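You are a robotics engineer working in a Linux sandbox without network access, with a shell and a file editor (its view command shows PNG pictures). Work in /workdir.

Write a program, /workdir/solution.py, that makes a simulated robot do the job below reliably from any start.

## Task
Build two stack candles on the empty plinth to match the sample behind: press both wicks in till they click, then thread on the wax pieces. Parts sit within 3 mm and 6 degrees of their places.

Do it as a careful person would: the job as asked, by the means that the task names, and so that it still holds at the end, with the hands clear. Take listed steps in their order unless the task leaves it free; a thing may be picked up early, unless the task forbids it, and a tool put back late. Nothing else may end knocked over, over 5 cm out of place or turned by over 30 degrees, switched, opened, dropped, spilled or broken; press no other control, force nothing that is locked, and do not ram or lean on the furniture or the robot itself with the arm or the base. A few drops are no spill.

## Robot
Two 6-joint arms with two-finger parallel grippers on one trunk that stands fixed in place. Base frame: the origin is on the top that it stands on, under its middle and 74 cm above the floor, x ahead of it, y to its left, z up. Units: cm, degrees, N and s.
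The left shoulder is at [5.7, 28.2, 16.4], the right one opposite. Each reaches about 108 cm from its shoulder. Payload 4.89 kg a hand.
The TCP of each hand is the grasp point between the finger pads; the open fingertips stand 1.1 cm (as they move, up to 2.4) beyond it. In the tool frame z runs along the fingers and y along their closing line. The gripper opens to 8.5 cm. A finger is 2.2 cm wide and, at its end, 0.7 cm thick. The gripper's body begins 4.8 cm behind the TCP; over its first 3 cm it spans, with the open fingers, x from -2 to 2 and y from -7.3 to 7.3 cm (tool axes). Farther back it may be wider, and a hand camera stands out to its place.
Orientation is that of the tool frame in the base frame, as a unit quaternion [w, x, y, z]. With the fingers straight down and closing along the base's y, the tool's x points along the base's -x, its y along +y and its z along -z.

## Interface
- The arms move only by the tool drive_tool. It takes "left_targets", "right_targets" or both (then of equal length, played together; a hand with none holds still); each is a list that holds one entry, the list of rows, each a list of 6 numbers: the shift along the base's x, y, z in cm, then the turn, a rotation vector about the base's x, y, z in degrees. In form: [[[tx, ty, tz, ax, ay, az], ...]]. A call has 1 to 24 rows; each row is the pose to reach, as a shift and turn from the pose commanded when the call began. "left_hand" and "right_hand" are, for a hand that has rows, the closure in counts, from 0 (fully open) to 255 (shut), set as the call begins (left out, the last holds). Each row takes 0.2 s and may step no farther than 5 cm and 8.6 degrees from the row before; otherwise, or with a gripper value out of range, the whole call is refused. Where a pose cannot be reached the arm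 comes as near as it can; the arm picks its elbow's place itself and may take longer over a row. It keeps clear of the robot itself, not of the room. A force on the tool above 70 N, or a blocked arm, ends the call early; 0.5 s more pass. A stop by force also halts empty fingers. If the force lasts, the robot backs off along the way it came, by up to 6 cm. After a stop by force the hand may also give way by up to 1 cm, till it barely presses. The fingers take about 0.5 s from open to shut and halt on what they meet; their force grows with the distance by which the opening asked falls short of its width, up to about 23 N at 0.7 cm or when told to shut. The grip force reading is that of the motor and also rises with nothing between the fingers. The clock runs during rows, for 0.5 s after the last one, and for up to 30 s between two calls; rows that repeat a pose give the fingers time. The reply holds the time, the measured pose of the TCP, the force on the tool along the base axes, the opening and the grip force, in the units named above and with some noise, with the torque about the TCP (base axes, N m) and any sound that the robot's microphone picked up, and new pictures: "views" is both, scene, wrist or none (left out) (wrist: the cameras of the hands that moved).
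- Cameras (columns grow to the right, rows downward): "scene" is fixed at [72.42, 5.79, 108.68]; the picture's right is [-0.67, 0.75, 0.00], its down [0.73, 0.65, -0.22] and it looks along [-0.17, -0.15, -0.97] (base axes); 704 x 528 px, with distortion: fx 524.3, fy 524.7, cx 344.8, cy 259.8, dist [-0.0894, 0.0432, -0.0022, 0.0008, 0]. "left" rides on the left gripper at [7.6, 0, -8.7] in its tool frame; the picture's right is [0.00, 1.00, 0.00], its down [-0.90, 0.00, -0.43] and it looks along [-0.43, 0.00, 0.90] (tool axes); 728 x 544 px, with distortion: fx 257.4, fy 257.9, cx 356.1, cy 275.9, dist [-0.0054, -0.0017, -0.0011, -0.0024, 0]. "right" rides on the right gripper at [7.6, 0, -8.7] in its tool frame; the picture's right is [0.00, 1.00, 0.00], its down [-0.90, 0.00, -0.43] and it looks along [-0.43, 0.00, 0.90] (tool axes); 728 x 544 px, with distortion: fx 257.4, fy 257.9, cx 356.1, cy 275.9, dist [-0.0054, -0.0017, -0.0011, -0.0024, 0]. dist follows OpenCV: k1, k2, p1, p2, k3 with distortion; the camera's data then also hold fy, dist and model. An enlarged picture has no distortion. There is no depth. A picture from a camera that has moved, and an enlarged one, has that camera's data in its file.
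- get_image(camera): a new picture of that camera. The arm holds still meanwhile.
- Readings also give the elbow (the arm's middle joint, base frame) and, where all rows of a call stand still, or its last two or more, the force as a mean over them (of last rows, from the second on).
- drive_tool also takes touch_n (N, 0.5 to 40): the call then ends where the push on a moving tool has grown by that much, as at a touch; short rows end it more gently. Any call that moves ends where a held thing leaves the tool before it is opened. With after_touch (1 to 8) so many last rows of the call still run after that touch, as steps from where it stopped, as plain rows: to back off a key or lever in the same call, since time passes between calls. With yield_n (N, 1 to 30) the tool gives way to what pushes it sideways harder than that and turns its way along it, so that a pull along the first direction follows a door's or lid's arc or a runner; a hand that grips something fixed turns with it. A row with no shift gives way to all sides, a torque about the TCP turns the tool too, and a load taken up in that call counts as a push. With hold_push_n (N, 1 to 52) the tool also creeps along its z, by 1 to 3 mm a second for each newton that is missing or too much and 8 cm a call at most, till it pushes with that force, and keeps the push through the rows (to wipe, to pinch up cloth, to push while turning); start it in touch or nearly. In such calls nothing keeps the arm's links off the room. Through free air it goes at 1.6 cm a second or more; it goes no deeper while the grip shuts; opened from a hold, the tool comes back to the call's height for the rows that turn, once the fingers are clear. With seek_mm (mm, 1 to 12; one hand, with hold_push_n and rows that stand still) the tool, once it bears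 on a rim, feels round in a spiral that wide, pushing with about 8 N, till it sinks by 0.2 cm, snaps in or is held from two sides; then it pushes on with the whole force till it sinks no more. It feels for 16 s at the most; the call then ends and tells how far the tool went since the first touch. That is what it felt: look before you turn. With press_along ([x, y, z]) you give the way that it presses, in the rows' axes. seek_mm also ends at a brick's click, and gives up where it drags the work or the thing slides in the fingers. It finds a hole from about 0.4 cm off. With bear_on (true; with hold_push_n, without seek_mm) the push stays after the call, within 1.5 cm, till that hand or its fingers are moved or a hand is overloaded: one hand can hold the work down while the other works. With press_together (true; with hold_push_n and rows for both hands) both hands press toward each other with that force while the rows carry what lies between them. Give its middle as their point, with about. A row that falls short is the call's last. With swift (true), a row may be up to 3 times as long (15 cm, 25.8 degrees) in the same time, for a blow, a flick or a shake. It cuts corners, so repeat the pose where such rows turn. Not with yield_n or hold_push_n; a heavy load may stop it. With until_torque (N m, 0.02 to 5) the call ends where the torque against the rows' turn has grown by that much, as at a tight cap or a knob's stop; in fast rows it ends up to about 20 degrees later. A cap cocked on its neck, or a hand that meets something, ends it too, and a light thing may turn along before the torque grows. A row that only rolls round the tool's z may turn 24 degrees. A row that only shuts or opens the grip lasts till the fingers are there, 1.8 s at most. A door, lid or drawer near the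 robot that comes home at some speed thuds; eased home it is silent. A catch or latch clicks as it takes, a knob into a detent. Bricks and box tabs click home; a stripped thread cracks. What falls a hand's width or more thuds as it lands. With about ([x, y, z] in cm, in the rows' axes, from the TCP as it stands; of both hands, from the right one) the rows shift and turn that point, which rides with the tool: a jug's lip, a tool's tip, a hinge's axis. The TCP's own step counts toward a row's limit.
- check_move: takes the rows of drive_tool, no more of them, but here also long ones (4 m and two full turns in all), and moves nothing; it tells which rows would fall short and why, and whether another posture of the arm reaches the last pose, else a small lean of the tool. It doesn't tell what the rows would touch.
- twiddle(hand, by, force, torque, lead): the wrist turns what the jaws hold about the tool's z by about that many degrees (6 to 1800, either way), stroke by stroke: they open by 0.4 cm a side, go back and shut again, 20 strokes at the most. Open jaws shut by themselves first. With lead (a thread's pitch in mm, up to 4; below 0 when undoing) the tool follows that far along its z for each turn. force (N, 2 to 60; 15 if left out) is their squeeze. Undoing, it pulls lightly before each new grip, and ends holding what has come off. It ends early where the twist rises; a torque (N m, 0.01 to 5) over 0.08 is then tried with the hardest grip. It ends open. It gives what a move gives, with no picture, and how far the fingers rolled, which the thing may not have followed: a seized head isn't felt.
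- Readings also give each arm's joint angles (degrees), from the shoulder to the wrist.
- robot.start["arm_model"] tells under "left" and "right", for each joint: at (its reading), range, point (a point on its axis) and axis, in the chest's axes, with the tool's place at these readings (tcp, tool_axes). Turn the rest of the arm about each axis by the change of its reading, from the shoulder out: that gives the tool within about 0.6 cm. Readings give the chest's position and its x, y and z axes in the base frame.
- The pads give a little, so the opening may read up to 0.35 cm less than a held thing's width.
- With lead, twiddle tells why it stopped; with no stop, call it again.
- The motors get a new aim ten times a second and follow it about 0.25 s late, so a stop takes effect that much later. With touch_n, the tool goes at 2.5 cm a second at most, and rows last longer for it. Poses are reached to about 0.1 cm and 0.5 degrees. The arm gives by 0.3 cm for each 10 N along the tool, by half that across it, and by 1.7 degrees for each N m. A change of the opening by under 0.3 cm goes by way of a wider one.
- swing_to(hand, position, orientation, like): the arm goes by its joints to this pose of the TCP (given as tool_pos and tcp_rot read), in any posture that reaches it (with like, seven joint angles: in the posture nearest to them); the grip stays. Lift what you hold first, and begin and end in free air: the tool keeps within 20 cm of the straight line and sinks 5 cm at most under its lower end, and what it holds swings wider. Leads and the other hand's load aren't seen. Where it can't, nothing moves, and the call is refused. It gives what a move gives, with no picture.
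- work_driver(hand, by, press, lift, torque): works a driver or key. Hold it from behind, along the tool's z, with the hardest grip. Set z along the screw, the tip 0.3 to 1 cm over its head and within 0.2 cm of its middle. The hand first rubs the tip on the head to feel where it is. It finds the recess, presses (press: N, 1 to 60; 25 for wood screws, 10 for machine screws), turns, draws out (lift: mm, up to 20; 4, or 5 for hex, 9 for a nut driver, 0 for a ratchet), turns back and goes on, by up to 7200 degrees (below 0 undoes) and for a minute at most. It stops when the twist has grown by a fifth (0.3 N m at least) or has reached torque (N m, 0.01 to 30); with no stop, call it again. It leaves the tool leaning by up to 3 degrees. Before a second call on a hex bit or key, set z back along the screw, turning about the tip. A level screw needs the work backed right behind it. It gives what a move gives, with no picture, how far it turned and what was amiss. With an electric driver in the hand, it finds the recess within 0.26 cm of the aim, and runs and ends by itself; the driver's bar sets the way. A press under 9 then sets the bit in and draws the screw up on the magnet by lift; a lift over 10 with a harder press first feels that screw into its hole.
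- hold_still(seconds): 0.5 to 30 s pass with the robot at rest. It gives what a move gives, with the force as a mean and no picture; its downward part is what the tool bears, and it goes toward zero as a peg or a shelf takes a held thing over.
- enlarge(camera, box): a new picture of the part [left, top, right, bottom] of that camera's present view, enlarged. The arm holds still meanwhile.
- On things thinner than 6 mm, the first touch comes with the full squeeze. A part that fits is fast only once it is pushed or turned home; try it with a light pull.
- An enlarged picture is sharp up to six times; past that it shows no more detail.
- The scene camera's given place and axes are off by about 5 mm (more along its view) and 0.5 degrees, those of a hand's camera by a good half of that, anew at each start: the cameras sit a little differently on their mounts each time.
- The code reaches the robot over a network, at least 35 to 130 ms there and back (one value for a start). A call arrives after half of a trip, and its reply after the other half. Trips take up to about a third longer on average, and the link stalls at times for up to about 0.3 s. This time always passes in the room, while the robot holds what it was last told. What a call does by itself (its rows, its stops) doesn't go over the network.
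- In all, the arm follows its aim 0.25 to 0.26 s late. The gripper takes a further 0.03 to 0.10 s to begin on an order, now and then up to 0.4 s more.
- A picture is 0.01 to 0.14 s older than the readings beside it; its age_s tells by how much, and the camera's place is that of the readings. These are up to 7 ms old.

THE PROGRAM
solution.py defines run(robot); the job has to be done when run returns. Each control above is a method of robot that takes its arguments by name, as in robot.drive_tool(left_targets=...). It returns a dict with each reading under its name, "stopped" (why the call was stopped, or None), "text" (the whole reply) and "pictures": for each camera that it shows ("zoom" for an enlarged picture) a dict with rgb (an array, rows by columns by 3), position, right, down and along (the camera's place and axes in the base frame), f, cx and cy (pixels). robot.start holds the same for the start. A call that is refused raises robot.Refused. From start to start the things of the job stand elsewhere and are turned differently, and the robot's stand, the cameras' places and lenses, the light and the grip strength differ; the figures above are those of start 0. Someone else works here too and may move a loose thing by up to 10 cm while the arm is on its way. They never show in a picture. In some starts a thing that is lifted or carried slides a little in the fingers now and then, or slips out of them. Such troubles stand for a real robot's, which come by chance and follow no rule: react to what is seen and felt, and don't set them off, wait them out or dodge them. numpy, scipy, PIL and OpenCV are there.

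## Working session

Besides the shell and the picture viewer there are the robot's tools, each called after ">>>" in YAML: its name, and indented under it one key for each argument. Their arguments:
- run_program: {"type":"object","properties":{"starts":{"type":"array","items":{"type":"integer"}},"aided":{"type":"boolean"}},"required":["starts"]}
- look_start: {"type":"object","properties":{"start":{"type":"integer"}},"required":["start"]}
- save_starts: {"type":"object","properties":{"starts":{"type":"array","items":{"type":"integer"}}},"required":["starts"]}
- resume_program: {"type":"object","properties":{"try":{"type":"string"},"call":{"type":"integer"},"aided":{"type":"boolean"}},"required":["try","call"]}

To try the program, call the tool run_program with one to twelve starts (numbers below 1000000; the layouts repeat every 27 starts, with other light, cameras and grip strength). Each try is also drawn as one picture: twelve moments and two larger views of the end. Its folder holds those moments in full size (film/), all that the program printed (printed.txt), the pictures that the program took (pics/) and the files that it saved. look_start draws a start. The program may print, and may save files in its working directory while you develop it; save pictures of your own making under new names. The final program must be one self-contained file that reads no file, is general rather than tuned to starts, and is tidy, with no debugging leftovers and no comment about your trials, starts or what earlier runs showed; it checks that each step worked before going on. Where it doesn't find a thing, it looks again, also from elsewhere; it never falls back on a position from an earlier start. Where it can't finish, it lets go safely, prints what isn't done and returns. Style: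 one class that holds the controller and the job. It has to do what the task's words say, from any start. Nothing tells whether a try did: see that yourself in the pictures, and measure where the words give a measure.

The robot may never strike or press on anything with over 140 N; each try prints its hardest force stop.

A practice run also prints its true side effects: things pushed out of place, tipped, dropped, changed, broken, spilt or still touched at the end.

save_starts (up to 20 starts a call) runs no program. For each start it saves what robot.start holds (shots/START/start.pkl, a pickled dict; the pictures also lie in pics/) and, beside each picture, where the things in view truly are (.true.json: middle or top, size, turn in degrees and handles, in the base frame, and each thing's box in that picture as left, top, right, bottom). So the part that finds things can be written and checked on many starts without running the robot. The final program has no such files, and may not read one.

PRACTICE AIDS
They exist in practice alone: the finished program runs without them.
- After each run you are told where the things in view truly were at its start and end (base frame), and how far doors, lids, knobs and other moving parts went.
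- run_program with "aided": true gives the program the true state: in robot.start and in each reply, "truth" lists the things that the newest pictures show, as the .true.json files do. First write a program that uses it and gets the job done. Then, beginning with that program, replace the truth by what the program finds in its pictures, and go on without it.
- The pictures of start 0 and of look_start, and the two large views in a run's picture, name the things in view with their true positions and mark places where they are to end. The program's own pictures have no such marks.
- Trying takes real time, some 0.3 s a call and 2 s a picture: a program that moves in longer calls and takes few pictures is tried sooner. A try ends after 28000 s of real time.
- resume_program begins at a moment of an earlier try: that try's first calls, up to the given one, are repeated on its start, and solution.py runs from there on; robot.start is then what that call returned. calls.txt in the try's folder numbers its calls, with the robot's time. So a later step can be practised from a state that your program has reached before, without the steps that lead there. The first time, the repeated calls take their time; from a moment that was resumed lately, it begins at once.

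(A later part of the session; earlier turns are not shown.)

```bash
cd /workdir; cat src/5_move.py src/6_job.py
```

```text
    # ---- Moving ----

    def drive(self, hand, rows, **options):
        """Play rows of shifts and turns. Returns whether a touch ended them."""
        stopped = self.ask("drive_tool", **{f"{hand}_targets": [rows.tolist()]}, **options)["stopped"]
        position = self.aims[hand][0] + rows[-1, :3]
        axes = Rotation.from_rotvec(rows[-1, 3:], degrees=True).as_matrix() @ self.aims[hand][1]
        shift = self.tool(hand)[0] - position
        turn = Rotation.from_matrix(self.tool(hand)[1] @ axes.T).as_rotvec()
        short = np.linalg.norm(shift) > 1 or np.linalg.norm(turn) > 0.05
        # The commanded pose can't be read, so the estimate of it is drawn toward the measured one.
        share = 1 if stopped or short else 0.25
        self.aims[hand] = position + share * shift, Rotation.from_rotvec(share * turn).as_matrix() @ axes
        touched = bool(stopped) and "as was asked" in stopped
        if not touched and (stopped or short):
            raise RuntimeError(stopped or "the arm fell short of its aim")
        return touched

    def move(self, hand, *waypoints, **options):
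        """Go along straight lines through poses. Returns whether a touch ended the move."""
        poses = [self.pose(hand)]
        poses[0][3] += 360 * np.round((waypoints[0][3] - poses[0][3]) / 360)
        for waypoint in waypoints:
            if len(poses) == 1 or abs(waypoint - poses[-1]).max() > 0.01:
                poses += [*self.steps([poses[-1], waypoint], 3.5, 6.5)[1:], waypoint]
        for first in range(1, len(poses), 20):
            stretch = np.array(poses[first:first + 20])
            position, axes = self.aims[hand]
            turns = Rotation.from_matrix(tool_axes(stretch) @ axes.T).as_rotvec(degrees=True)
            if self.drive(hand, np.c_[stretch[:, :3] - position, turns], **options):
                return True
        return False

    def shift(self, hand, offset, step=2.0, **options):
        """Go straight by an offset, leaving all else as it is. Returns whether a touch ended the move."""
        count = min(int(np.linalg.norm(offset) / step) + 1, 24)
        return self.drive(hand, np.outer(np.arange(1, count + 1) / count, np.r_[offset, 0, 0, 0]), **options)

    def lower(self, hand, depth, step=2.0, **options):
        """Go straight down, as a yielding tool does best. Returns whether a touch ended the move."""
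        return self.shift(hand, -depth * UP, step, yield_n=YIELD, **options)

    def grip(self, hand, opening):
        self.shift(hand, np.zeros(3), **{f"{hand}_hand": int(np.clip(255 * (1 - opening / 8.5), 0, 255))})

    def travel(self, hand, goal, opening=None):
        """Go to a pose round whatever stands in the way, with the other arm parked. Returns whether there is a way."""
        waypoints = self.route(hand, self.pose(hand), goal, opening, self.load)
        if waypoints:
            self.park(other_hand(hand))
            if opening and abs(self.opening(hand) - opening) > 0.2:
                self.grip(hand, opening)
            self.move(hand, *waypoints[1:])
        return bool(waypoints)

    def park(self, hand):
        if not self.parked(hand):
            waypoints = self.route(hand, self.pose(hand), mirrored(PARKED, hand), load=self.load)
            if not waypoints:
                raise RuntimeError(f"the {hand} arm has no clear way out")
            self.move(hand, *waypoints[1:])

    def parked(self, hand):
        return np.linalg.norm(self.pose(hand)[:3] - mirrored(PARKED, hand)[:3]) < 2

    # ---- Looking about ----

    def survey(self):
        """Views of the whole table from both hands, which end parked."""
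        views = [self.view(hand, self.readings["pictures"][hand]) for hand in SIDES]
        for hand in SIDES:
            self.shift(hand, max(0, 40 - self.pose(hand)[2]) * UP, 3.5)
        for pose in (*SURVEY, PARKED):
            for hand in SIDES:
                self.move(hand, mirrored(pose, hand))
                views.append(self.photo(hand))
        return views

    def views_of(self, point, distance, count=2):
        """Views of a point from several sides, as far as an arm can get there."""
        options = []
        for hand in [self.load.hand] if self.load else SIDES:
            poses = np.array([[*point, heading, tilt] for heading in np.arange(0.0, 360, 30) for tilt in (25, 50)])
            poses[:, :3] -= tool_axes(poses) @ (CAMERA + distance * CAMERA_VIEW)
            poses = list(poses[self.room(hand, poses, load=self.load).min(1) > 1])
            options.append((len(poses) * (1 if self.parked(hand) else 2), hand, poses))
        _, hand, poses = max(options, key=lambda option: option[0])
        views = []
        while poses and len(views) < count:
            pose = min(poses, key=lambda pose: angle_between(pose[3], self.pose(hand)[3]) - 2 * pose[4])
            poses = [other for other in poses if angle_between(other[3], pose[3]) > 50]
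            if self.travel(hand, pose):
                views.append(self.photo(hand))
        return views

    def search(self, part, near):
        """Find a part that is not where it was, in whatever pose it has come to rest."""
        for point in [near * [1, 1, 0], *SEARCH_POINTS]:
            part.origin = None
            views = self.views_of(point, 42)
            if views and not self.find_parts([part], views, tumbled=True):
                views = self.views_of(part.origin, 24, 3)
                if not views or not self.find_parts([part], views, tumbled=True):
                    return
        part.origin = None
        raise RuntimeError(f"the {part.name} is nowhere to be seen")

    def search_plinth(self):
        for point in [self.plinth.origin] * bool(self.plinth) + list(SEARCH_POINTS):
            views = self.views_of(point, 42)
            if views and self.find_plinth(views):
                return
        raise RuntimeError("the plinth is nowhere to be seen")

    def still_there(self, part, hand):
        """Look at a part from close by and note its place. Returns whether it is about where it was."""
        view, before = self.photo(hand), part.origin
        if lean_of(part.axes) > 1:
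            fit = self.fit(self.model_of(part), part.origin, part.axes, [view], (0.5, 0.5, 0.05), 2)
            part.origin, part.axes = fit.origin, fit.axes
            found = fit.outline > 0.35
        else:
            found = not self.find_parts([part], [view])
        if not found:
            self.search(part, before)
        return found and np.linalg.norm(part.origin - before) < 1

    # ---- Gripping ----

    @staticmethod
    def grasp(part, hand, heading, tilt, ground=0.0, usual=True):
        """A way to grip a part: the pose, the width to grip, and the poses before it.

        The usual way has the pads' lower front corners beside the part's axis, just above its foot.
        Otherwise the pads take a piece by its waist and a wick by the end of its rod.
        """
        wick = part.shape == "wick"
        width = 2 * (ROD_RADIUS if wick and not usual else part.radius)
        if usual:
            height, anchor = STUD_LENGTH + 0.1 if wick else 0.28, (-PAD_HALF_WIDTH, 0, fingertip(width))
        else:
            height, anchor = WICK_LENGTH - 1.8 if wick else part.waist, (0, 0, fingertip(width) - 0.9)
        pose = np.r_[part.origin + height * part.axes[:, 2], heading, tilt]
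        axes = tool_axes(pose)
        pose[:3] -= axes @ anchor
        pose[2] = max(pose[2], ground + 0.25 + PAD_HALF_WIDTH * abs(axes[2, 0]) - fingertip(width) * axes[2, 2])
        near = drawn_back(pose)
        high = raised(near, 14 * part.axes[2, 2] * (wick and usual))
        return SimpleNamespace(hand=hand, usual=usual, width=width, opening=width + 1.6, pose=pose, near=near, high=high)

    def grasps(self, part, hand):
        """The ways to grip a part as it rests, each with a cost for the regrasps that would follow."""
        lean, top = lean_of(part.axes), heading_of(part.axes[:, 2])
        if 10 < lean < 170:
            sides = [(top, lean), (top + 180, -lean)]
        else:
            sides = [(heading, 180 * (lean > 90)) for heading in np.arange(0.0, 360, 15)]
        ground = self.ground(part.origin + part.axes[:, 2] * part.height / 2)
        for heading, lean in sides:
            if TABLE_TILTS[0] - 8 < TILT - lean < TABLE_TILTS[1]:
                yield 0, self.grasp(part, hand, heading, TILT - lean, ground)
            for tilt in np.linspace(*TABLE_TILTS, 6):
                left_over = abs(tilt + lean - np.clip(tilt + lean, *TABLE_TILTS))
                yield 3.5 + left_over / 20, self.grasp(part, hand, heading, tilt, ground, usual=False)

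    @staticmethod
    def hold_of(part, grasp, position, axes):
        """A part in the hand, with its pose in the frame of a tool."""
        return SimpleNamespace(part=part, hand=grasp.hand, usual=grasp.usual, width=grasp.width, opening=grasp.opening,
                               origin=(part.origin - position) @ axes, axes=axes.T @ part.axes)

    def usual_hold(self, part, hand):
        upright = self.part(f"{part.colour} {part.shape}")
        upright.origin = np.zeros(3)
        grasp = self.grasp(upright, hand, 0.0, TILT)
        return self.hold_of(upright, grasp, grasp.pose[:3], tool_axes(grasp.pose))

    @staticmethod
    def carrying(load, point, heading, tilts=SEATING_TILTS):
        """The pose at which the held part has its foot at a point and is as upright as the tilts allow."""
        pose = np.r_[point, heading, np.clip(np.degrees(np.arctan2(load.axes[0, 2], -load.axes[2, 2])), *tilts)]
        pose[:3] -= tool_axes(pose) @ load.origin
        return pose

    def ranked_grasps(self, part):
        """The grasps that have room, both at the part and at its candle, from the best down."""
        options = []
        for hand in SIDES:
            seatings = self.seatings(self.usual_hold(part, hand))
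            for cost, grasp in sorted(self.grasps(part, hand), key=lambda option: option[0]):
                if options and -cost < max(merit for merit, _ in options):
                    break
                path = [grasp.high, grasp.near, grasp.pose, raised(grasp.pose, LIFT)]
                if self.arm_spheres(hand, np.array(path))[2].min() > 0:
                    room = self.room(hand, self.steps(path, 1.5), grasp.opening, [part]).min()
                    onward = [merit - angle_between(grasp.pose[3], heading) / 200 for merit, heading in seatings]
                    cost += angle_between(grasp.pose[3], self.pose(hand)[3]) / 300 + 0.3 * self.parked(hand)
                    if room > 0:
                        options.append((merit_of(room) + max(onward, default=-4) * grasp.usual - cost, grasp))
        return [grasp for _, grasp in sorted(options, key=lambda option: -option[0])]

    def pick(self, part):
        """Grip a part and lift it. If it has been moved, only note where it is now."""
        for grasp in self.ranked_grasps(part):
            if self.travel(grasp.hand, grasp.high, grasp.opening):
                break
        else:
            raise RuntimeError(f"no hand has room to grip the {part.name}")
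        hand = grasp.hand
        if not self.still_there(part, hand):
            return
        if grasp.high[2] > grasp.near[2] + 1:
            self.move(hand, grasp.near)
            if not self.still_there(part, hand):
                return
        ground = self.ground(part.origin + part.axes[:, 2] * part.height / 2)
        grasp = self.grasp(part, hand, *grasp.pose[3:], ground, grasp.usual)
        if not self.move(hand, grasp.near, grasp.pose, touch_n=6):
            self.grip(hand, grasp.width - 1.2)
            if abs(self.opening(hand) - grasp.width) < min(0.5, 0.8 * grasp.width):
                self.load = self.hold_of(part, grasp, *self.tool(hand))
                self.free_spots.append(part.origin * [1, 1, 0])
                part.origin = None
                self.shift(hand, LIFT * UP)
                return
            self.grip(hand, grasp.opening)
        self.move(hand, grasp.near)
        self.search(part, part.origin)

    def holds_well(self, view):
        """Measure how the part sits in the fingers. Returns whether it can be put in place like that."""
        load, (position, tool) = self.load, view.tool
        model, usual = self.model_of(load.part), self.usual_hold(load.part, load.hand)
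        origin, axes, frame = position + tool @ load.origin, tool @ load.axes, tool @ usual.axes
        slid = self.fit(self.model(model.points, model.colour), origin, axes, [view], 1.0, 0, (1, 0.5, 0.2)).origin
        fits = [self.fit(model, origin, axes, [view], (0.3, 0.3, 0.04), (2, 0.2, 0), (0.35, 0.2, 0.1, 0.06), frame),
                self.fit(model, slid, axes, [view], 1.0, (2, 0.5, 0), (0.12, 0.08, 0.06), frame),
                self.fit(model, slid, axes, [view], 1.0, 20, (1, 0.6, 0.3, 0.15, 0.08))]
        fit = fits[np.argmax(np.subtract([fit.outline + fit.hole + fit.rod for fit in fits], (0, 0.2, 0.4)))]
        self.hold_fit = fit
        if fit.outline + fit.hole + fit.rod < 0.6:
            return False
        load.origin, load.axes = (fit.origin - position) @ tool, tool.T @ fit.axes
        return np.linalg.norm(load.origin - usual.origin) < 0.8 and lean_of(usual.axes.T @ load.axes) < 6

    def let_go(self):
        """Open the fingers and draw them back."""
        load, self.load = self.load, None
        position, axes = self.tool(load.hand)
        load.part.origin, load.part.axes = position + axes @ load.origin, axes @ load.axes
        self.grip(load.hand, load.opening)
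        self.shift(load.hand, -STAND_OFF * axes[:, 2])

    def set_down(self):
        """Stand the held part, as upright as the hand can, where there is most room to grip it anew."""
        load, hand = self.load, self.load.hand
        turned = tool_axes(self.carrying(load, 0 * UP, 0.0, TABLE_TILTS)) @ load.axes
        lowest = (self.model_of(load.part).points @ turned[2]).min()
        known = [part.origin * [1, 1, 0] for part in self.known_parts() + [self.plinth]] + self.free_spots
        middles, axes, halves, roundings = self.prisms()
        spots = np.array([(one + other) / 2 for count, one in enumerate(known) for other in known[:count + 1]])
        space = prism_gap(np.einsum("spi,pij->spj", spots[:, None] + UP - middles, axes), halves, roundings).min(1)
        merits = np.minimum(space, 12) - np.linalg.norm(spots - WORK_SPOT, axis=1) / 6
        for spot in spots[np.argsort(-merits)[:12]]:
            poses = [self.carrying(load, spot - lowest * UP, heading, TABLE_TILTS) for heading in np.arange(0.0, 360, 30)]
            rooms = [self.room(hand, self.steps([raised(pose, LIFT), pose, drawn_back(pose)]), load.opening, load=load).min()
                     for pose in poses]
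            if max(rooms) > 0.3 and self.travel(hand, raised(poses[np.argmax(rooms)], LIFT)):
                self.shift(hand, -(LIFT + 2) * UP, 0.35, touch_n=2)
                self.let_go()
                return
        raise RuntimeError(f"there is no free spot for the {load.part.name}")

    # ---- Building ----

    def seat_of(self, part, number):
        """Where a part's foot belongs in a candle."""
        names = [other.name for other in self.candles[number]]
        below = self.candles[number][1:names.index(part.name)]
        height = SEAT - part.height if part.shape == "wick" else SEAT + sum(other.height for other in below)
        return self.socket(number) + height * UP

    def seating(self, load, heading, seat):
        """The poses for putting the held part on its seat: two to look from, one above it and one on it."""
        wick, seated = load.part.shape == "wick", self.carrying(load, seat, heading)
        above = raised(seated, (PLINTH[2] + 1 if wick else WICK_TOP + 1.3) - seat[2])
        back = SAMPLE_STAND[2] * wick * UP - 5.5 * level(heading)
        looks = [above + np.r_[back + 5 * side * level(heading + 90), 0, 0] for side in (-1, 1)]
        return [*looks, above, seated]

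    def seatings(self, load):
        """Merit and heading of each way in which the held part can be put in place."""
        options = []
        aside = [self.plinth] + [part for part in self.candles[self.number] if part.placed or part.name == load.part.name]
        for heading in np.arange(0.0, 360, 15):
            path = self.seating(load, heading, self.seat_of(load.part, self.number))
            if self.arm_spheres(load.hand, np.array(path))[2].min() > 0:
                room = min(self.room(load.hand, self.steps(path[:3]), load.width, aside, load).min(),
                           self.room(load.hand, self.steps([*path[2:], drawn_back(path[3])]), load.opening, aside).min())
                if room > 0:
                    options.append((merit_of(room), heading))
        return options

    def ranked_seatings(self, load):
        heading = self.pose(load.hand)[3]
        options = sorted(self.seatings(load), key=lambda option: angle_between(option[1], heading) / 200 - option[0])
        return [self.seating(load, heading, self.seat_of(load.part, self.number)) for _, heading in options]

    def measure_seat(self, part, views):
        """The part's seat, from two close views of the socket or the wick's tip; None if they don't show it."""
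        if part.shape == "wick":
            model = self.model(holes=[((PLINTH[2] - SOCKET_BEVEL) * UP, SOCKET_RADIUS, 1)])
            fit = self.fit(model, self.socket(self.number), np.eye(3), views, 0.5, 0, (0.7, 0.4, 0.2, 0.1, 0.06))
        else:
            model = self.model(rod=np.linspace(-5, -0.4, 24))
            fit = self.fit(model, self.socket(self.number) + WICK_TOP * UP, np.eye(3), views,
                           (0.5, 0.5, 0), (0.3, 0.3, 0), (0.8, 0.4, 0.2, 0.1, 0.1))
        self.target_fit = fit
        if max(fit.hole, fit.rod) > 0.4:
            return np.r_[fit.origin[:2], self.seat_of(part, self.number)[2]]
        return None

    def align(self, load, seat):
        """Bring the held part upright over its seat. The joints stick in short steps, so each try takes a run-up."""
        lead = load.origin + load.axes[:, 2] * (0 if load.part.shape == "wick" else load.part.height / 2)
        position, axes = self.tool(load.hand)
        turn = np.cross(axes @ load.axes[:, 2], UP)
        axes = Rotation.from_rotvec(turn).as_matrix() @ axes
        for gain in (1, 0.8, 0.5, 0.5, 0.4, 0.4, 0.4, 0.4):
            error = (seat - position - axes @ lead) * [1, 1, 0]
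            if gain < 1 and np.linalg.norm(error) < 0.025:
                break
            turns = np.tile(np.degrees(turn) * (gain == 1), (len(RUN_UP), 1))
            self.drive(load.hand, np.c_[RUN_UP + gain * error, turns], yield_n=YIELD)
            position, axes = self.tool(load.hand)

    def press(self, hand):
        """Press the held part down little by little till the wick clicks."""
        for _ in range(16):
            if self.clicked[self.number] or self.readings[f"{hand}_ft_force"][2] > 10:
                break
            self.lower(hand, 0.07)

    def put_in_place(self):
        """Press the held wick into its socket, or guide the held piece down its wick.

        Returns False if the part has to be gripped anew.
        """
        load = self.load
        part, hand = load.part, load.hand
        for first, second, _, _ in self.ranked_seatings(load):
            if self.travel(hand, first):
                break
        else:
            return False
        views = [self.photo(hand, CLOSE_UP)]
        self.move(hand, second)
        views.append(self.photo(hand, CLOSE_UP))
        if not self.holds_well(views[1]):
            return False
        seat = self.measure_seat(part, views)
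        if seat is None:
            self.search_plinth()
            return True
        above, seated = self.seating(load, first[3], seat)[2:]
        self.move(hand, above)
        self.align(load, seat)
        short = STUD_LENGTH + 0.2 if part.shape == "wick" else 0.25
        blocked = self.lower(hand, self.pose(hand)[2] - seated[2] - short, 0.8, touch_n=4)
        if not blocked and not self.clicked[self.number]:
            self.lower(hand, short + 0.6, 0.07, touch_n=2.5)
            self.press(hand)
        if self.pose(hand)[2] > seated[2] + 0.6 or (part.shape == "wick" and not self.clicked[self.number]):
            self.shift(hand, (above[2] - self.pose(hand)[2]) * UP)
            raise RuntimeError(f"the {part.name} met something above its seat")
        self.let_go()
        self.check_seated(part, [self.photo(hand)])
        return True

    def check_seated(self, part, views):
        """Note whether the views show a part on its seat."""
        seat = self.seat_of(part, self.number)
        face = seat + 0.7 * part.radius * circle(24) + (part.height + part.waist) / 2 * UP
        shares = [self.sample(np.float32(view.label == LABELS[part.colour]), self.project(view, face[None])[0]).mean()
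                  for view in views]
        self.seat_share = max(shares, default=0)
        part.placed = max(shares, default=0) > 0.3
        part.origin, part.axes = seat if part.placed else None, np.eye(3)

    def press_again(self, part):
        """Click a wick that has come loose, by gripping and pressing the topmost part of its candle."""
        for hand in sorted(SIDES, key=self.parked):
            load = self.usual_hold(part, hand)
            for *_, seated in self.ranked_seatings(load):
                if self.travel(hand, drawn_back(seated), load.opening):
                    if not self.move(hand, seated, touch_n=6):
                        self.grip(hand, load.width - 1.2)
                        self.press(hand)
                        self.grip(hand, load.opening)
                    self.move(hand, drawn_back(seated))
                    return

    def notice_loss(self, part):
        """If the part has left the fingers, find out where it went."""
        if self.load and self.opening(self.load.hand) < self.load.width - min(0.6, 0.8 * self.load.width):
            place, self.load = self.tool(self.load.hand)[0], None
            if np.linalg.norm((place - self.socket(self.number))[:2]) < 3:
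                self.check_seated(part, self.views_of(self.seat_of(part, self.number), 24))
            if not part.placed:
                self.search(part, place)

    def install(self, part):
        """Get a part from the table to its place in the candle, going over any step that fails."""
        for _ in range(16):
            try:
                self.notice_loss(part)
                if part.placed:
                    return
                if self.load:
                    if not (self.load.usual and self.put_in_place()):
                        self.set_down()
                        self.search(part, part.origin)
                elif part.origin is None:
                    self.search(part, self.socket(self.number))
                else:
                    self.pick(part)
            except RuntimeError as problem:
                print(f"{part.name}: {problem}")
        if self.load:
            self.set_down()

    def build(self):
        """Put in both wicks, then the pieces from the lowest up, and look the candles over."""
        views = self.survey()
        self.calibrate(views)
        self.find_sample(views)
        if not self.find_plinth(views):
            self.search_plinth()
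        self.find_parts(self.find_parts(self.parts, views), views, tumbled=True)
        steps = [(candle[:count], part, number)
                 for number, candle in enumerate(self.candles) for count, part in enumerate(candle)]
        for below, part, self.number in sorted(steps, key=lambda step: self.seat_of(*step[1:])[2]):
            if all(other.placed for other in below):
                self.install(part)
            for _ in range(4):
                if part.placed and not self.clicked[self.number]:
                    self.press_again(part)
        for self.number, candle in enumerate(self.candles):
            if candle[-1].placed:
                self.check_seated(candle[-1], self.views_of(self.seat_of(candle[-1], self.number), 24))

    def run(self):
        for step in (self.build, lambda: self.park("left"), lambda: self.park("right")):
            try:
                step()
            except RuntimeError as problem:
                print(f"Stopped: {problem}")
        for number, candle in enumerate(self.candles):
            undone = [f"{part.name} not in place" for part in candle if not part.placed]
            undone += ["wick not clicked"] * (not self.clicked[number])
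            print(f"Candle {number + 1}: {', '.join(undone) or 'done'}")


def run(robot):
    CandleBuilder(robot).run()
```

```bash
cd /workdir; cat dev.py build.sh; ls runs | tail -20; ls runs/026_start3
```

```text
import pickle, time
class Dev(CandleBuilder):
    def __init__(s, robot):
        super().__init__(robot); s.f = open("log.txt", "w"); s.n = 0; s.truth = robot.start.get("truth"); s.dump = []; s.sounds = ""; s.t0 = time.time(); s.fits = []
    def say(s, *a):
        print(f"[{s.n}|{s.readings['time']:.0f}]", *a, file=s.f, flush=True)
    def ask(s, c, **a):
        r = super().ask(c, **a); s.n += 1
        if r.get("truth"): s.truth = r["truth"]
        if r.get("heard"): s.say("   heard", r["heard"]); s.sounds += "".join(w[0] for w in re.findall("snap|click|pop|thud", str(r["heard"])))
        if r.get("stopped") and "as was asked" not in r["stopped"]: s.say("   STOPPED", r["stopped"]); s.sounds += "X"
        if "touch_n" in a and (r.get("stopped") or a["touch_n"] < 3):
            h = [k[:-8] for k in a if k.endswith("_targets")][0]; s.say("   touch", a["touch_n"], bool(r.get("stopped")), r[h + "_tool_pos"], r[h + "_ft_force"], r[h + "_grip_width"])
        return r
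    def view(s, hand, picture):
        v = super().view(hand, picture); v.n = s.n; return v
    def fit(s, *a, **k):
        r = super().fit(*a, **k); s.fits = s.fits[-5:] + [r]; return r
    def true(s, part, near):
        c = [t for t in s.truth or [] if (("wick" in t["name"]) if part.shape == "wick" else t["name"] == f"{part.colour} wax {part.shape}")]
        return min(c, key=lambda t: np.linalg.norm(t["centre"] - near)) if c else None
    def err(s, part, origin, axes):
        c = origin + axes[:, 2] * (WICK_LENGTH if part.shape == "wick" else part.height) / 2; t = s.true(part, c)
        return f"err {(c - t['centre']).round(2)} tilt {lean_of(axes):.1f}/{t['tilt']}" if t else f"at {origin.round(2)} lean {lean_of(axes):.1f}"
    def install(s, part):
        s.say("==", part.name, s.number); s.sounds += "|"; super().install(part)
    def ranked_grasps(s, part):
        r = super().ranked_grasps(part)
        s.say(" grasp", part.origin.round(1), *([r[0].hand, r[0].usual, r[0].pose[3:].round(), "room %.1f" % s.room(r[0].hand, s.steps([r[0].high, r[0].near, r[0].pose]), r[0].opening, [part]).min()] if r else ["NONE"])); return r
    def still_there(s, part, hand):
        b = part.origin; r = super().still_there(part, hand)
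        s.say(" look", r, "moved", (part.origin - b).round(2), s.err(part, part.origin, part.axes), f"score {part.fit.score:.2f}")
        if not r: s.sounds += "M"
        return r
    def search(s, part, near):
        s.say(" search", near.round(1)); s.sounds += "S"; super().search(part, near); s.say(" found", part.origin.round(1), s.err(part, part.origin, part.axes), f"score {part.fit.score:.2f}")
    def search_plinth(s):
        s.say(" search plinth"); s.sounds += "L"; super().search_plinth(); s.say(" plinth", s.plinth.origin.round(2))
    def set_down(s):
        s.say(" set down"); s.sounds += "D"; super().set_down()
    def press_again(s, part):
        s.say(" press again"); s.sounds += "P"; super().press_again(part)
    def press(s, hand):
        n = s.n; super().press(hand)
        if s.n > n: s.say(" pressed", s.n - n, s.pose(hand)[2].round(2), s.readings[hand + "_ft_force"], s.readings[hand + "_ft_torque"])
    def holds_well(s, view):
        l = s.load; before = l.origin.copy(), l.axes.copy(); r = super().holds_well(view)
        f = s.hold_fit; u = s.usual_hold(l.part, l.hand)
        d = (l.origin - u.origin) @ u.axes; a = np.degrees(l.axes[:, 2] @ u.axes)
        s.say(" hold", r, "d", d.round(2), "lean", a[:2].round(1), f"o {f.outline:.2f} h {f.hole:.2f} r {f.rod:.2f} w {s.opening(l.hand)}", s.err(l.part, f.origin, f.axes))
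        s.dump.append(("hold", view.n, l.hand, l.part.colour + " " + l.part.shape, view.tool, s.opening(l.hand), before, f, dict(s.mounts))); return r
    def measure_seat(s, part, views):
        r = super().measure_seat(part, views); f = s.fits[-1]
        t = [t for t in s.truth or [] if "wick" in t["name"] and np.linalg.norm((t["centre"] - f.origin)[:2]) < 1.5]
        s.say(" target", f.origin.round(2), "off", (f.origin - s.socket(s.number))[:2].round(2), f"lean {lean_of(f.axes):.1f} h {f.hole:.2f} r {f.rod:.2f}", "heading", round(s.pose(s.load.hand)[3]), [(k["centre"], k["tilt"]) for k in t])
        s.dump.append(("target", [v.n for v in views], s.load.hand, part.shape, [v.tool for v in views], s.opening(s.load.hand), s.socket(s.number), f, dict(s.mounts))); return r
    def align(s, load, place):
        n = s.n; super().align(load, place); p, R = s.tool(load.hand)
        s.say(" align", s.n - n, (p + R @ (load.origin + load.axes[:, 2] * load.part.height / 2) - place)[:2].round(2), p, f"lean {lean_of(R @ load.axes):.1f}")
    def let_go(s):
        s.sounds += "."; p, R = s.tool(s.load.hand); s.say(" let go at", (p + R @ s.load.origin - s.seat_of(s.load.part, s.number)).round(2)); super().let_go()
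    def check_seated(s, part, views):
        super().check_seated(part, views); s.say(" seated", part.placed, f"{s.seat_share:.2f}", s.err(part, s.seat_of(part, s.number), np.eye(3)))
    def run(s):
        try: super().run()
        finally:
            pickle.dump(s.dump, open("dump.pkl", "wb")); print(s.sounds, s.n, "calls", round(s.readings["time"]), "s", round(time.time() - s.t0), "real")


def run(robot):
    Dev(robot).run()
#!/bin/bash
cd /workdir; cat src/*.py > solution.py
[ -n "$1" ] && cat dev.py >> solution.py
[ -n "$2" ] && cat $2 >> solution.py
python -m py_compile solution.py && wc -l solution.py
015_start2
016_start2
017_start2
018_start2
019_start0
019_start1
019_start2
020_start1
020_start4
021_start1
022_start1
023_start1
024_start1
025_start1
025_start4
025_start7
026_start14
026_start16
026_start3
026_start8
calls.txt
dump.pkl
film
film.png
log.txt
pics
printed.txt
solution.py
```

```bash
cd /workdir; head -70 runs/026_start3/log.txt | cut -c1-220; cat runs/026_start3/printed.txt | head
```

```text
[14|17] == wick 1
[14|17]  grasp [ 21.8 -34.2  -0. ] right True [180.  50.] room 3.1
[17|27]  look True moved [0.14 0.06 0.  ] err [-0.07 -0.16 -0.05] tilt 0.0/0 score 0.91
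[19|29]  look True moved [-0.14  0.01 -0.  ] err [-0.21 -0.15 -0.05] tilt 0.0/0 score 0.69
[27|47]  hold True d [-0.35  0.05  0.26] lean [ 0.1 -0.2] o 0.74 h 0.00 r 0.72 w 3.73 err [ 0.01  0.12 -0.01] tilt 0.1/0
[27|47]  target [30.1  -9.22  0.04] off [0.06 0.23] lean 0.0 h 0.89 r 0.00 heading -60 []
[29|50]  align 1 [-0.01 -0.  ] [29.69 -8.6   6.11] lean 0.1
[31|54]    touch 2.5 True [29.69, -8.57, 4.32] [-0.4, 0.8, 0.3] 3.73
[36|58]  pressed 5 4.3 [-2.0, -2.6, 11.0] [-0.11, -0.14, -0.1]
[41|64]  hold True d [-0.36  0.05  0.27] lean [ 0. -0.] o 0.75 h 0.00 r 0.73 w 3.73 err [-0.01  0.2  -0.03] tilt 0.3/0
[41|64]  target [ 3.01e+01 -9.24e+00  2.00e-02] off [0.06 0.21] lean 0.0 h 0.87 r 0.00 heading -60 []
[47|72]  align 5 [-0.02  0.  ] [29.66 -8.62  5.72] lean 0.5
[49|75]    touch 2.5 True [29.72, -8.65, 4.81] [-0.5, -0.2, -1.9] 3.73
[61|85]  pressed 12 4.27 [-1.3, 1.1, 10.9] [-0.11, 0.1, -0.03]
[66|90]  hold True d [-0.36  0.06  0.28] lean [ 0.  -0.1] o 0.76 h 0.00 r 0.76 w 3.73 err [-0.01  0.17  0.04] tilt 0.2/0
[66|90]  target [ 3.009e+01 -9.220e+00  2.000e-02] off [0.06 0.23] lean 0.0 h 0.86 r 0.00 heading -60 []
[69|94]  align 2 [-0.02  0.01] [29.65 -8.59  5.98] lean 0.4
[71|97]    touch 2.5 True [29.68, -8.58, 4.77] [-0.8, 0.4, 0.1] 3.73
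[82|106]  pressed 11 4.29 [-0.7, -2.8, 11.5] [-0.19, 0.03, -0.03]
[87|112]  hold True d [-0.37  0.03  0.28] lean [ 0.  -0.2] o 0.76 h 0.00 r 0.73 w 3.73 err [-0.08  0.19  0.07] tilt 0.2/1
[87|112]  target [30.09 -9.24 -0.  ] off [0.05 0.21] lean 0.0 h 0.90 r 0.00 heading -60 []
[92|119]  align 4 [-0.   -0.01] [29.71 -8.64  5.98] lean 0.3
[94|122]    touch 2.5 True [29.71, -8.61, 4.78] [0.4, 0.4, -0.8] 3.73
[105|131]  pressed 11 4.32 [-1.4, -3.5, 11.4] [-0.06, -0.13, -0.02]
[110|136]  hold True d [-0.33  0.03  0.28] lean [ 0.  -0.1] o 0.76 h 0.00 r 0.72 w 3.73 err [0.01 0.19 0.07] tilt 0.2/0
[110|136]  target [ 3.009e+01 -9.240e+00  2.000e-02] off [0.05 0.22] lean 0.0 h 0.88 r 0.00 heading -60 []
[113|140]  align 2 [ 0.01 -0.  ] [29.69 -8.6   6.01] lean 0.2
[115|145]    touch 2.5 True [29.69, -8.61, 4.29] [-0.6, 0.9, 0.5] 3.73
[120|149]  pressed 5 4.27 [-0.7, -2.4, 11.8] [-0.09, -0.07, -0.07]
[125|154]  hold True d [-0.34  0.02  0.29] lean [ 0. -0.] o 0.76 h 0.00 r 0.73 w 3.73 err [-0.06  0.16  0.01] tilt 0.2/0
[125|154]  target [ 3.009e+01 -9.260e+00  1.000e-02] off [0.06 0.19] lean 0.0 h 0.85 r 0.00 heading -60 []
[131|163]  align 5 [ 0.02 -0.02] [29.73 -8.64  5.88] lean 0.2
[133|165]    touch 2.5 True [29.73, -8.58, 4.77] [-0.4, 0.5, -0.5] 3.73
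[144|174]  pressed 11 4.29 [-2.3, -3.1, 11.3] [-0.11, -0.07, -0.04]
[149|180]  hold True d [-0.34  0.02  0.28] lean [ 0. -0.] o 0.76 h 0.00 r 0.72 w 3.73 err [-0.05  0.14  0.05] tilt 0.2/0
[149|180]  target [30.09 -9.21  0.08] off [0.05 0.24] lean 0.0 h 0.85 r 0.00 heading -60 []
[153|185]  align 3 [ 0.01 -0.01] [29.71 -8.58  5.86] lean 0.2
[155|190]    touch 2.5 True [29.72, -8.59, 4.32] [-0.4, -0.4, 1.1] 3.73
[160|194]  pressed 5 4.3 [-2.0, -2.5, 11.3] [-0.09, -0.1, -0.07]
[165|199]  hold True d [-0.36  0.02  0.29] lean [ 0.  -0.1] o 0.77 h 0.00 r 0.73 w 3.73 err [-0.05  0.21  0.03] tilt 0.2/0
[165|199]  target [ 3.01e+01 -9.24e+00  1.00e-02] off [0.06 0.21] lean 0.0 h 0.90 r 0.00 heading -60 []
[170|206]  align 4 [ 0.02 -0.  ] [29.74 -8.63  5.93] lean 0.2
[172|209]    touch 2.5 True [29.74, -8.58, 4.74] [-0.4, -0.4, -1.0] 3.73
[183|218]  pressed 11 4.3 [-0.7, -2.3, 10.2] [-0.11, -0.09, -0.06]
[188|223]  hold True d [-0.38  0.02  0.29] lean [ 0. -0.] o 0.77 h 0.00 r 0.72 w 3.73 err [-0.04  0.24  0.03] tilt 0.2/0
[188|223]  target [30.08 -9.21  0.04] off [0.04 0.24] lean 0.0 h 0.86 r 0.00 heading -60 []
[193|230]  align 4 [0.02 0.01] [29.73 -8.6   5.85] lean 0.2
[195|233]    touch 2.5 True [29.74, -8.6, 4.77] [-0.3, -0.6, -0.3] 3.73
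[207|243]  pressed 12 4.29 [-1.6, -2.2, 12.3] [-0.14, -0.08, -0.05]
[212|248]  hold True d [-0.37  0.03  0.29] lean [ 0.  -0.1] o 0.77 h 0.00 r 0.73 w 3.73 err [-0.09  0.18  0.01] tilt 0.1/0
[212|248]  target [30.09 -9.22  0.05] off [0.05 0.24] lean 0.0 h 0.87 r 0.00 heading -60 []
[216|254]  align 3 [-0.01 -0.02] [29.71 -8.63  5.94] lean 0.1
[218|259]    touch 2.5 True [29.72, -8.59, 4.3] [0.0, 0.2, 1.0] 3.73
[223|263]  pressed 5 4.28 [-0.6, -3.1, 11.1] [-0.12, -0.08, -0.06]
[228|268]  hold True d [-0.39 -0.01  0.3 ] lean [0.  0.1] o 0.78 h 0.00 r 0.74 w 3.73 err [-0.06  0.23  0.05] tilt 0.2/0
[228|268]  target [30.07 -9.23  0.05] off [0.03 0.23] lean 0.0 h 0.88 r 0.00 heading -60 []
[232|274]  align 3 [-0.  0.] [29.72 -8.62  5.99] lean 0.2
[234|278]    touch 2.5 True [29.71, -8.61, 4.31] [0.2, -0.2, 0.4] 3.73
[239|282]  pressed 5 4.29 [-1.2, -1.9, 11.4] [-0.19, 0.1, -0.03]
[244|287]  hold True d [-0.37  0.04  0.3 ] lean [0.  0.1] o 0.77 h 0.00 r 0.75 w 3.73 err [-0.01  0.18  0.09] tilt 0.1/1
[244|287]  target [30.11 -9.24 -0.  ] off [0.07 0.21] lean 0.0 h 0.88 r 0.00 heading -60 []
[246|290]  align 1 [0.01 0.01] [29.74 -8.63  5.93] lean 0.4
[248|294]    touch 2.5 True [29.7, -8.61, 4.33] [0.3, 0.3, -0.3] 3.73
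[253|298]  pressed 5 4.31 [-1.8, -3.4, 11.2] [-0.1, -0.16, -0.11]
[258|304]  hold True d [-0.39  0.07  0.3 ] lean [0. 0.] o 0.76 h 0.00 r 0.72 w 3.73 err [0.02 0.19 0.01] tilt 0.1/0
[258|304]  target [30.11 -9.22  0.04] off [0.07 0.23] lean 0.0 h 0.87 r 0.00 heading -60 []
[267|317]  align 8 [-0. -0.] [29.7  -8.66  5.84] lean 0.1
[269|321]    touch 2.5 True [29.69, -8.61, 4.33] [0.8, -0.6, 1.2] 3.73
[274|325]  pressed 5 4.3 [-1.1, -2.7, 12.0] [-0.17, -0.09, -0.06]
[279|330]  hold True d [-0.38  0.02  0.3 ] lean [-0.   0.1] o 0.77 h 0.00 r 0.73 w 3.73 err [-0.08  0.18  0.01] tilt 0.1/0
wick: the wick met something above its seat
wick: the wick met something above its seat
wick: the wick met something above its seat
wick: the wick met something above its seat
wick: the wick met something above its seat
wick: the wick met something above its seat
wick: the wick met something above its seat
wick: the wick met something above its seat
wick: the wick met something above its seat
wick: the wick met something above its seat
```

```bash
cd /workdir; head -60 runs/026_start14/log.txt | cut -c1-220; cat runs/026_start14/printed.txt | head
```

```text
[14|18] == wick 1
[14|18]  grasp [38.6 32.1 -0. ] left False [180.  62.] room 8.2
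[17|29]  look True moved [-0.08  0.03  0.  ] err [-0.12  0.07 -0.05] tilt 0.0/0 score 0.71
[20|37]  set down
[23|49]    touch 2 True [52.3, -13.96, 17.09] [0.0, 0.4, 0.5] 0.3
[23|49]  let go at [59.3  48.95 -1.19]
[25|52]  search [ 53.7 -13.5   0. ]
[39|84]  found [ 53.3 -13.4  -0. ] err [-0.13 -0.01 -0.05] tilt 0.0/0 score 0.74
[39|84]  grasp [ 53.3 -13.4  -0. ] right False [60. 21.] room 7.0
[42|89]  look True moved [-0.03  0.07  0.  ] err [-0.17  0.06 -0.05] tilt 0.0/0 score 0.94
[45|96]  set down
[47|103]    touch 2 True [54.0, -13.9, 20.33] [-0.1, 0.0, 0.9] 0.03
[47|103]  let go at [59.1  49.    1.36]
[49|105]  search [ 53.5 -13.5   2.6]
[59|121]  found [ 53.3 -13.6  -0. ] err [-0.14 -0.11 -0.05] tilt 0.0/0 score 0.70
[59|121]  grasp [ 53.3 -13.6  -0. ] right False [90.  1.] room 9.9
[61|126]  look True moved [-0.04  0.01  0.  ] err [-0.18 -0.11 -0.05] tilt 0.0/0 score 0.89
[64|133]  set down
[66|140]    touch 2 True [53.57, -13.43, 17.68] [0.2, 0.3, 1.0] 0.31
[66|140]  let go at [59.2 49.1 -1.2]
[68|143]  search [ 53.6 -13.4   0. ]
[79|163]  found [ 53.5 -13.4  -0. ] err [-0.   -0.09 -0.05] tilt 0.0/0 score 0.72
[79|163]  grasp [ 53.5 -13.4  -0. ] right False [120. -20.] room 9.9
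[81|169]  look True moved [ 0.06 -0.15 -0.  ] err [ 0.06 -0.24 -0.05] tilt 0.0/0 score 0.78
[84|176]  set down
[85|181]    STOPPED stopped in row 20 (right hand): the held thing left the tool; the commanded pose is now the measured one
[85|181]  search [ 53.6 -13.7  23.7]
[95|200]  found [ 53.9 -13.4  -0. ] err [-0.06 -0.07 -0.05] tilt 0.0/0 score 0.71
[95|200]  grasp [ 53.9 -13.4  -0. ] right False [150.   1.] room 9.9
[98|205]  look True moved [ 0.05 -0.01  0.  ] err [-0.01 -0.08 -0.05] tilt 0.0/0 score 0.59
[101|212]  set down
[103|219]    touch 2 True [53.61, -13.48, 18.7] [-0.7, 0.3, -0.1] 0.33
[103|219]  let go at [59.29 49.01 -0.35]
[105|221]  search [ 53.7 -13.4   0.8]
[116|242]  found [ 53.3 -13.5  -0. ] err [-0.17 -0.08 -0.05] tilt 0.0/0 score 0.68
[116|242]  grasp [ 53.3 -13.5  -0. ] right False [180.   1.] room 9.9
[118|246]  look True moved [ 0.3  -0.02  0.  ] err [ 0.13 -0.1  -0.05] tilt 0.0/0 score 0.81
[121|253]  set down
[123|260]    touch 2 True [53.49, -13.55, 18.17] [0.0, 0.7, 0.5] 0.33
[123|260]  let go at [59.07 48.85 -1.19]
[125|263]  search [ 53.5 -13.6   0. ]
[135|278]  found [ 53.4 -13.8  -0. ] err [-0.04 -0.06 -0.05] tilt 0.0/0 score 0.71
[135|278]  grasp [ 53.4 -13.8  -0. ] right False [150.   1.] room 9.9
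[137|283]  look True moved [ 0.05 -0.01  0.  ] err [ 0.01 -0.07 -0.05] tilt 0.0/0 score 0.81
[140|290]  set down
[143|300]    touch 2 True [53.54, -13.7, 17.82] [0.3, -0.1, -0.1] 0.28
[143|300]  let go at [59.17 48.81 -1.2 ]
[145|303]  search [ 53.6 -13.6  -0. ]
[155|321]  found [ 53.5 -13.8   0. ] err [ 0.05 -0.11 -0.05] tilt 0.0/0 score 0.71
[155|321]  grasp [ 53.5 -13.8   0. ] right False [150.   1.] room 9.9
[157|326]  look True moved [ 0.03 -0.03 -0.  ] err [ 0.08 -0.13 -0.05] tilt 0.0/0 score 0.63
[160|333]  set down
[163|343]    touch 2 True [53.48, -13.76, 17.73] [-0.7, 0.4, 0.6] 0.31
[163|343]  let go at [59.31 48.59 -1.22]
[165|346]  search [ 53.7 -13.9  -0. ]
[176|365]  found [ 53.6 -14.   -0. ] err [-0.   -0.1  -0.05] tilt 0.0/0 score 0.71
[176|365] == wick 0
[176|365]  grasp [ 36.3 -11.2   0. ] right False [180.  21.] room 9.1
[178|369]  look True moved [ 0.06 -0.01 -0.  ] err [ 0.04 -0.07 -0.05] tilt 0.0/0 score 0.95
[181|376]  set down
wick: stopped in row 20 (right hand): the held thing left the tool; the commanded pose is now the measured one
Candle 1: wick not in place, green disc not in place, pink ball not in place, yellow spindle not in place, purple drum not in place, orange cone not in place, cream dome not in place, wick not clicked
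Candle 2: wick not in place, orange drum not in place, pink spindle not in place, blue disc not in place, green cone not in place, yellow ball not in place, purple dome not in place, wick not clicked
|D.SD.SD.SDXSD.SD.SD.SD.S|D.SSMD.SD.SD.SD.SD.SD.SD. 352 calls 737 s 1031 real
```

```bash
cd /workdir; grep -n -A25 "== blue disc" runs/026_start16/log.txt | cut -c1-220; cat runs/026_start16/printed.txt | head -5
```

```text
68:[157|253] == blue disc 1
69-[157|253]  grasp [16.6 34.2  0. ] right True [180.  50.] room 1.5
70-[161|260]  look True moved [ 0.03 -0.11 -0.  ] err [0.09 0.05 0.  ] tilt 0.0/0 score 0.80
71-[179|289]  set down
72-[181|298]    touch 2 True [38.01, 26.7, 2.63] [0.8, 0.6, -0.1] 5.26
73-[181|298]  let go at [26.15 24.   -7.93]
74-[183|300] == purple drum 0
75-[183|300]  grasp [30.2 -3.3  0. ] right True [150.  50.] room 4.2
76-[186|305]  look True moved [ 0.05 -0.01 -0.  ] err [ 0.13 -0.    0.  ] tilt 0.0/0 score 0.80
77-[193|317]  hold True d [-0.11 -0.11  0.02] lean [0.1 0.5] o 0.56 h 0.67 r 0.00 w 3.76 err [ 0.2   0.02 -0.08] tilt 0.4/1
78-[193|317]  target [11.45 -6.49 19.3 ] off [ 0.08 -0.03] lean 0.0 h 0.00 r 0.92 heading 165 [([11.3, -6.5, 10.3], 0)]
79-[197|323]  align 3 [0.02 0.  ] [12.41 -6.83 23.18] lean 0.4
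80-[198|327]  let go at [0.08 0.04 0.31]
81-[201|330]  seated True 0.96 err [0.07 0.04 0.  ] tilt 0.0/0
82-[201|330] == orange cone 0
83-[201|330]  grasp [35.  7.  0.] right True [165.  50.] room 4.1
84-[204|336]  look True moved [ 0.01 -0.01 -0.  ] err [ 0.14 -0.05 -0.  ] tilt 0.0/0 score 0.85
85-[211|348]  hold True d [ 0.12 -0.1   0.04] lean [-0.1 -0.1] o 0.33 h 0.82 r 0.00 w 4.31 err [ 0.13  0.03 -0.  ] tilt 0.3/1
86-[211|348]  target [11.42 -6.51 19.3 ] off [ 0.05 -0.05] lean 0.0 h 0.00 r 0.92 heading 165 [([11.3, -6.5, 10.3], 0)]
87-[215|354]  align 3 [0.02 0.01] [12.51 -6.89 23.17] lean 0.4
88-[216|357]  let go at [ 0.03 -0.02  0.21]
89-[219|360]  seated True 0.93 err [0.17 0.04 0.  ] tilt 0.0/0
90-[219|360] == cream dome 0
91-[219|360]  grasp [ 19.3 -26.9   0. ] right True [165.  50.] room 2.5
92-[222|365]  look True moved [ 0.09  0.05 -0.  ] err [0.17 0.03 0.  ] tilt 0.0/0 score 0.89
93-[229|378]  hold True d [-0.06 -0.04 -0.05] lean [-0.1 -0.9] o 0.76 h 0.72 r 0.00 w 3.05 err [ 0.16 -0.03 -0.01] tilt 1.1/0
blue disc: the arm fell short of its aim
blue disc: the arm fell short of its aim
blue disc: the arm fell short of its aim
blue disc: the arm fell short of its aim
blue disc: the arm fell short of its aim
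```

```bash
cd /workdir; for r in runs/025_start* runs/026_start8 runs/026_start16; do echo $r; awk '/== wick/{p=1} /== [a-z]+ (disc|drum)/{p=0} p' $r/log.txt | grep -E "hold|touch|pressed|let go|heard|look" | cut -c1-170; done; sed -n 17,36p runs/026_start3/calls.txt | cut -c1-260
```

```text
runs/025_start1
[17|26]  look True moved [ 0.02 -0.01  0.  ] err [-0.07 -0.09 -0.05] tilt 0.0/0 score 0.92
[19|28]  look True moved [-0.06 -0.   -0.  ] err [-0.13 -0.09 -0.05] tilt 0.0/0 score 0.68
[26|40]  hold True d [-0.13 -0.01  0.01] lean [0.2 0.1] o 0.75 h 0.00 r 0.74 w 3.81 err [0.02 0.02 0.05] tilt 0.1/0
[30|47]    touch 2.5 True [35.42, -7.59, 4.84] [-0.7, -0.1, -1.0] 3.81
[36|52]    heard snap
[36|52]  pressed 6 4.45 [0.3, -0.1, -1.0] [-0.08, -0.02, -0.01]
[36|52]  let go at [ 0.11 -0.02  0.01]
[41|58]  look True moved [-0.04 -0.1   0.  ] err [-0.12 -0.09 -0.05] tilt 0.0/0 score 0.74
[43|60]  look True moved [-0.18 -0.07 -0.  ] err [-0.29 -0.16 -0.05] tilt 0.0/0 score 0.68
[50|72]  hold True d [-0.07 -0.03 -0.05] lean [ 0.1 -0.1] o 0.67 h 0.00 r 0.49 w 3.78 err [-0.05  0.02  0.03] tilt 0.1/0
[57|82]    touch 2.5 True [34.55, -17.83, 5.04] [0.3, -0.1, -1.6] 3.78
[64|88]    heard snap
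[64|88]  pressed 7 4.51 [1.7, 1.3, -3.4] [-0.03, 0.0, -0.04]
[64|88]  let go at [0.11 0.01 0.01]
runs/025_start4
[17|27]  look True moved [ 0.04 -0.02  0.  ] err [ 0.03 -0.04 -0.05] tilt 0.0/0 score 0.92
[19|29]  look True moved [-0.08  0.03 -0.  ] err [-0.04 -0.01 -0.05] tilt 0.0/0 score 0.76
[27|43]  hold True d [-0.06  0.02 -0.03] lean [-0.  -0.4] o 0.73 h 0.00 r 0.75 w 3.73 err [ 0.16 -0.07 -0.06] tilt 0.3/0
[36|56]    touch 2.5 True [32.71, 2.71, 5.04] [0.7, -1.1, -0.2] 3.73
[45|63]    heard snap
[45|63]  pressed 9 4.47 [1.5, -4.1, 0.5] [0.09, -0.01, -0.01]
[45|63]  let go at [ 0.09 -0.14 -0.01]
[50|69]  look True moved [-0.   -0.16  0.  ] err [ 0.04 -0.04 -0.05] tilt 0.0/0 score 0.89
[52|71]  look True moved [-0.13  0.03 -0.  ] err [-0.08 -0.01 -0.05] tilt 0.0/0 score 0.75
[69|101]  look True moved [-0.02 -0.03 -0.  ] err [-0.   -0.06 -0.05] tilt 0.0/0 score 0.86
[71|103]  look True moved [-0.11  0.   -0.  ] err [-0.11 -0.06 -0.05] tilt 0.0/0 score 0.74
[79|117]  hold True d [-0.08  0.04  0.14] lean [-0.2 -0.4] o 0.74 h 0.00 r 0.76 w 3.75 err [ 0.15 -0.1   0.  ] tilt 0.3/0
[84|126]    heard snap
[84|126]    touch 2.5 True [30.79, -7.44, 4.33] [0.5, -1.2, -3.2] 3.78
[84|126]  let go at [ 0.07 -0.19  0.01]
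runs/025_start7
[17|27]  look True moved [-0.06 -0.02  0.  ] err [-0.13 -0.04 -0.05] tilt 0.0/0 score 0.88
[19|28]  look True moved [-0.17 -0.01 -0.  ] err [-0.29 -0.05 -0.05] tilt 0.0/0 score 0.71
[26|40]  hold True d [-0.28  0.09 -0.08] lean [ 0.  -0.6] o 0.76 h 0.00 r 0.64 w 3.77 err [-0.07 -0.06  0.01] tilt 0.8/1
[31|47]    touch 2.5 True [44.41, 12.98, 5.04] [0.6, 0.2, -1.5] 3.77
[39|53]    heard snap
[39|53]  pressed 8 4.51 [0.9, 0.1, -1.1] [0.09, 0.06, 0.0]
[39|53]  let go at [ 0.06 -0.07 -0.02]
[46|65]  look True moved [0.02 0.06 0.  ] err [-0.12  0.09 -0.03] tilt 40.1/40 score 0.66
[48|66]  look True moved [-0.    0.02 -0.  ] err [-0.11  0.11 -0.02] tilt 40.0/40 score 0.66
[56|83]  hold True d [ 0.01 -0.14 -0.07] lean [0.1 0. ] o 0.76 h 0.00 r 0.73 w 3.7 err [-0.11  0.   -0.08] tilt 0.1/0
[61|90]    touch 2.5 True [34.02, 12.44, 5.07] [0.9, -0.6, -0.1] 3.7
[69|96]    heard snap
[69|96]  pressed 8 4.51 [0.4, 1.8, -1.4] [0.06, -0.03, 0.05]
[69|96]  let go at [-0.09  0.06 -0.01]
runs/026_start8
[17|27]  look True moved [-0.05 -0.01 -0.  ] err [-0.01 -0.16 -0.05] tilt 0.0/0 score 0.93
[19|29]  look True moved [-0.06 -0.1  -0.  ] err [-0.07 -0.27 -0.05] tilt 0.0/0 score 0.74
[26|39]  hold True d [-0.19  0.06  0.02] lean [-0.   0.3] o 0.69 h 0.00 r 0.73 w 3.77 err [ 0.11 -0.06  0.02] tilt 0.2/0
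[33|50]    touch 2.5 True [32.66, 6.69, 4.83] [-0.2, 0.1, -0.2] 3.77
[38|54]    heard snap
[38|54]  pressed 5 4.45 [0.1, -0.1, -1.9] [0.04, 0.05, -0.03]
[38|54]  let go at [0.03 0.1  0.02]
[45|66]  look True moved [-0.11 -0.02  0.  ] err [-0.07 -0.15 -0.05] tilt 0.0/0 score 0.79
[47|68]  look True moved [ 0.05 -0.08  0.  ] err [-0.02 -0.24 -0.05] tilt 0.0/0 score 0.85
[54|79]  hold True d [ 0.3   0.12 -0.41] lean [ 0.2 -1.5] o 0.75 h 0.00 r 0.76 w 3.59 err [ 0.03 -0.17 -0.13] tilt 1.8/2
[58|86]    touch 2.5 True [32.77, -5.46, 4.81] [-0.5, 0.1, 1.0] 3.59
[60|88]    heard snap
[60|88]  pressed 2 4.74 [0.2, -1.7, 1.3] [0.03, 0.0, 0.04]
[60|88]  let go at [-0.03 -0.16 -0.12]
runs/026_start16
[18|31]  look True moved [-0.02 -0.13  0.  ] err [ 0.05 -0.02 -0.05] tilt 0.0/0 score 0.77
[20|32]  look True moved [-0.09  0.07 -0.  ] err [-0.04  0.05 -0.05] tilt 0.0/0 score 0.69
[27|43]  hold True d [-0.07 -0.05  0.  ] lean [-0.1  0.3] o 0.78 h 0.00 r 0.75 w 3.77 err [ 0.17  0.03 -0.08] tilt 0.2/0
[32|50]    touch 2.5 True [12.44, 3.48, 5.01] [-0.3, 0.4, -1.5] 3.77
[40|57]    heard snap
[40|57]  pressed 8 4.44 [1.1, -0.2, -0.3] [-0.02, -0.03, 0.02]
[40|57]  let go at [ 0.02 -0.01 -0.01]
[45|64]  look True moved [-0.03 -0.02  0.  ] err [-0.01  0.04 -0.05] tilt 0.0/0 score 0.92
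[47|66]  look True moved [-0.12 -0.05 -0.  ] err [-0.13 -0.01 -0.05] tilt 0.0/0 score 0.69
[54|77]  hold True d [-0.2  -0.04  0.03] lean [-0.2 -0.2] o 0.77 h 0.00 r 0.76 w 3.75 err [ 0.13  0.09 -0.05] tilt 0.4/0
[58|83]    touch 2.5 True [12.25, -6.49, 4.94] [0.0, 0.2, -0.2] 3.75
[66|89]    heard snap
[66|89]  pressed 8 4.42 [1.9, -0.2, -0.7] [-0.02, 0.05, 0.03]
[66|89]  let go at [ 0.04 -0.01 -0.01]
17 27.5 s get_image
18 29.4 s drive_tool
19 29.5 s get_image
20 34.0 s drive_tool
21 35.0 s drive_tool
22 36.4 s drive_tool
23 41.4 s drive_tool
24 45.1 s drive_tool
25 45.2 s enlarge
26 46.6 s drive_tool
27 46.8 s enlarge
28 48.2 s drive_tool
29 49.7 s drive_tool
30 50.7 s drive_tool
31 54.2 s drive_tool
32 55.0 s drive_tool
33 55.8 s drive_tool
34 56.7 s drive_tool
35 57.5 s drive_tool
36 58.3 s drive_tool
```

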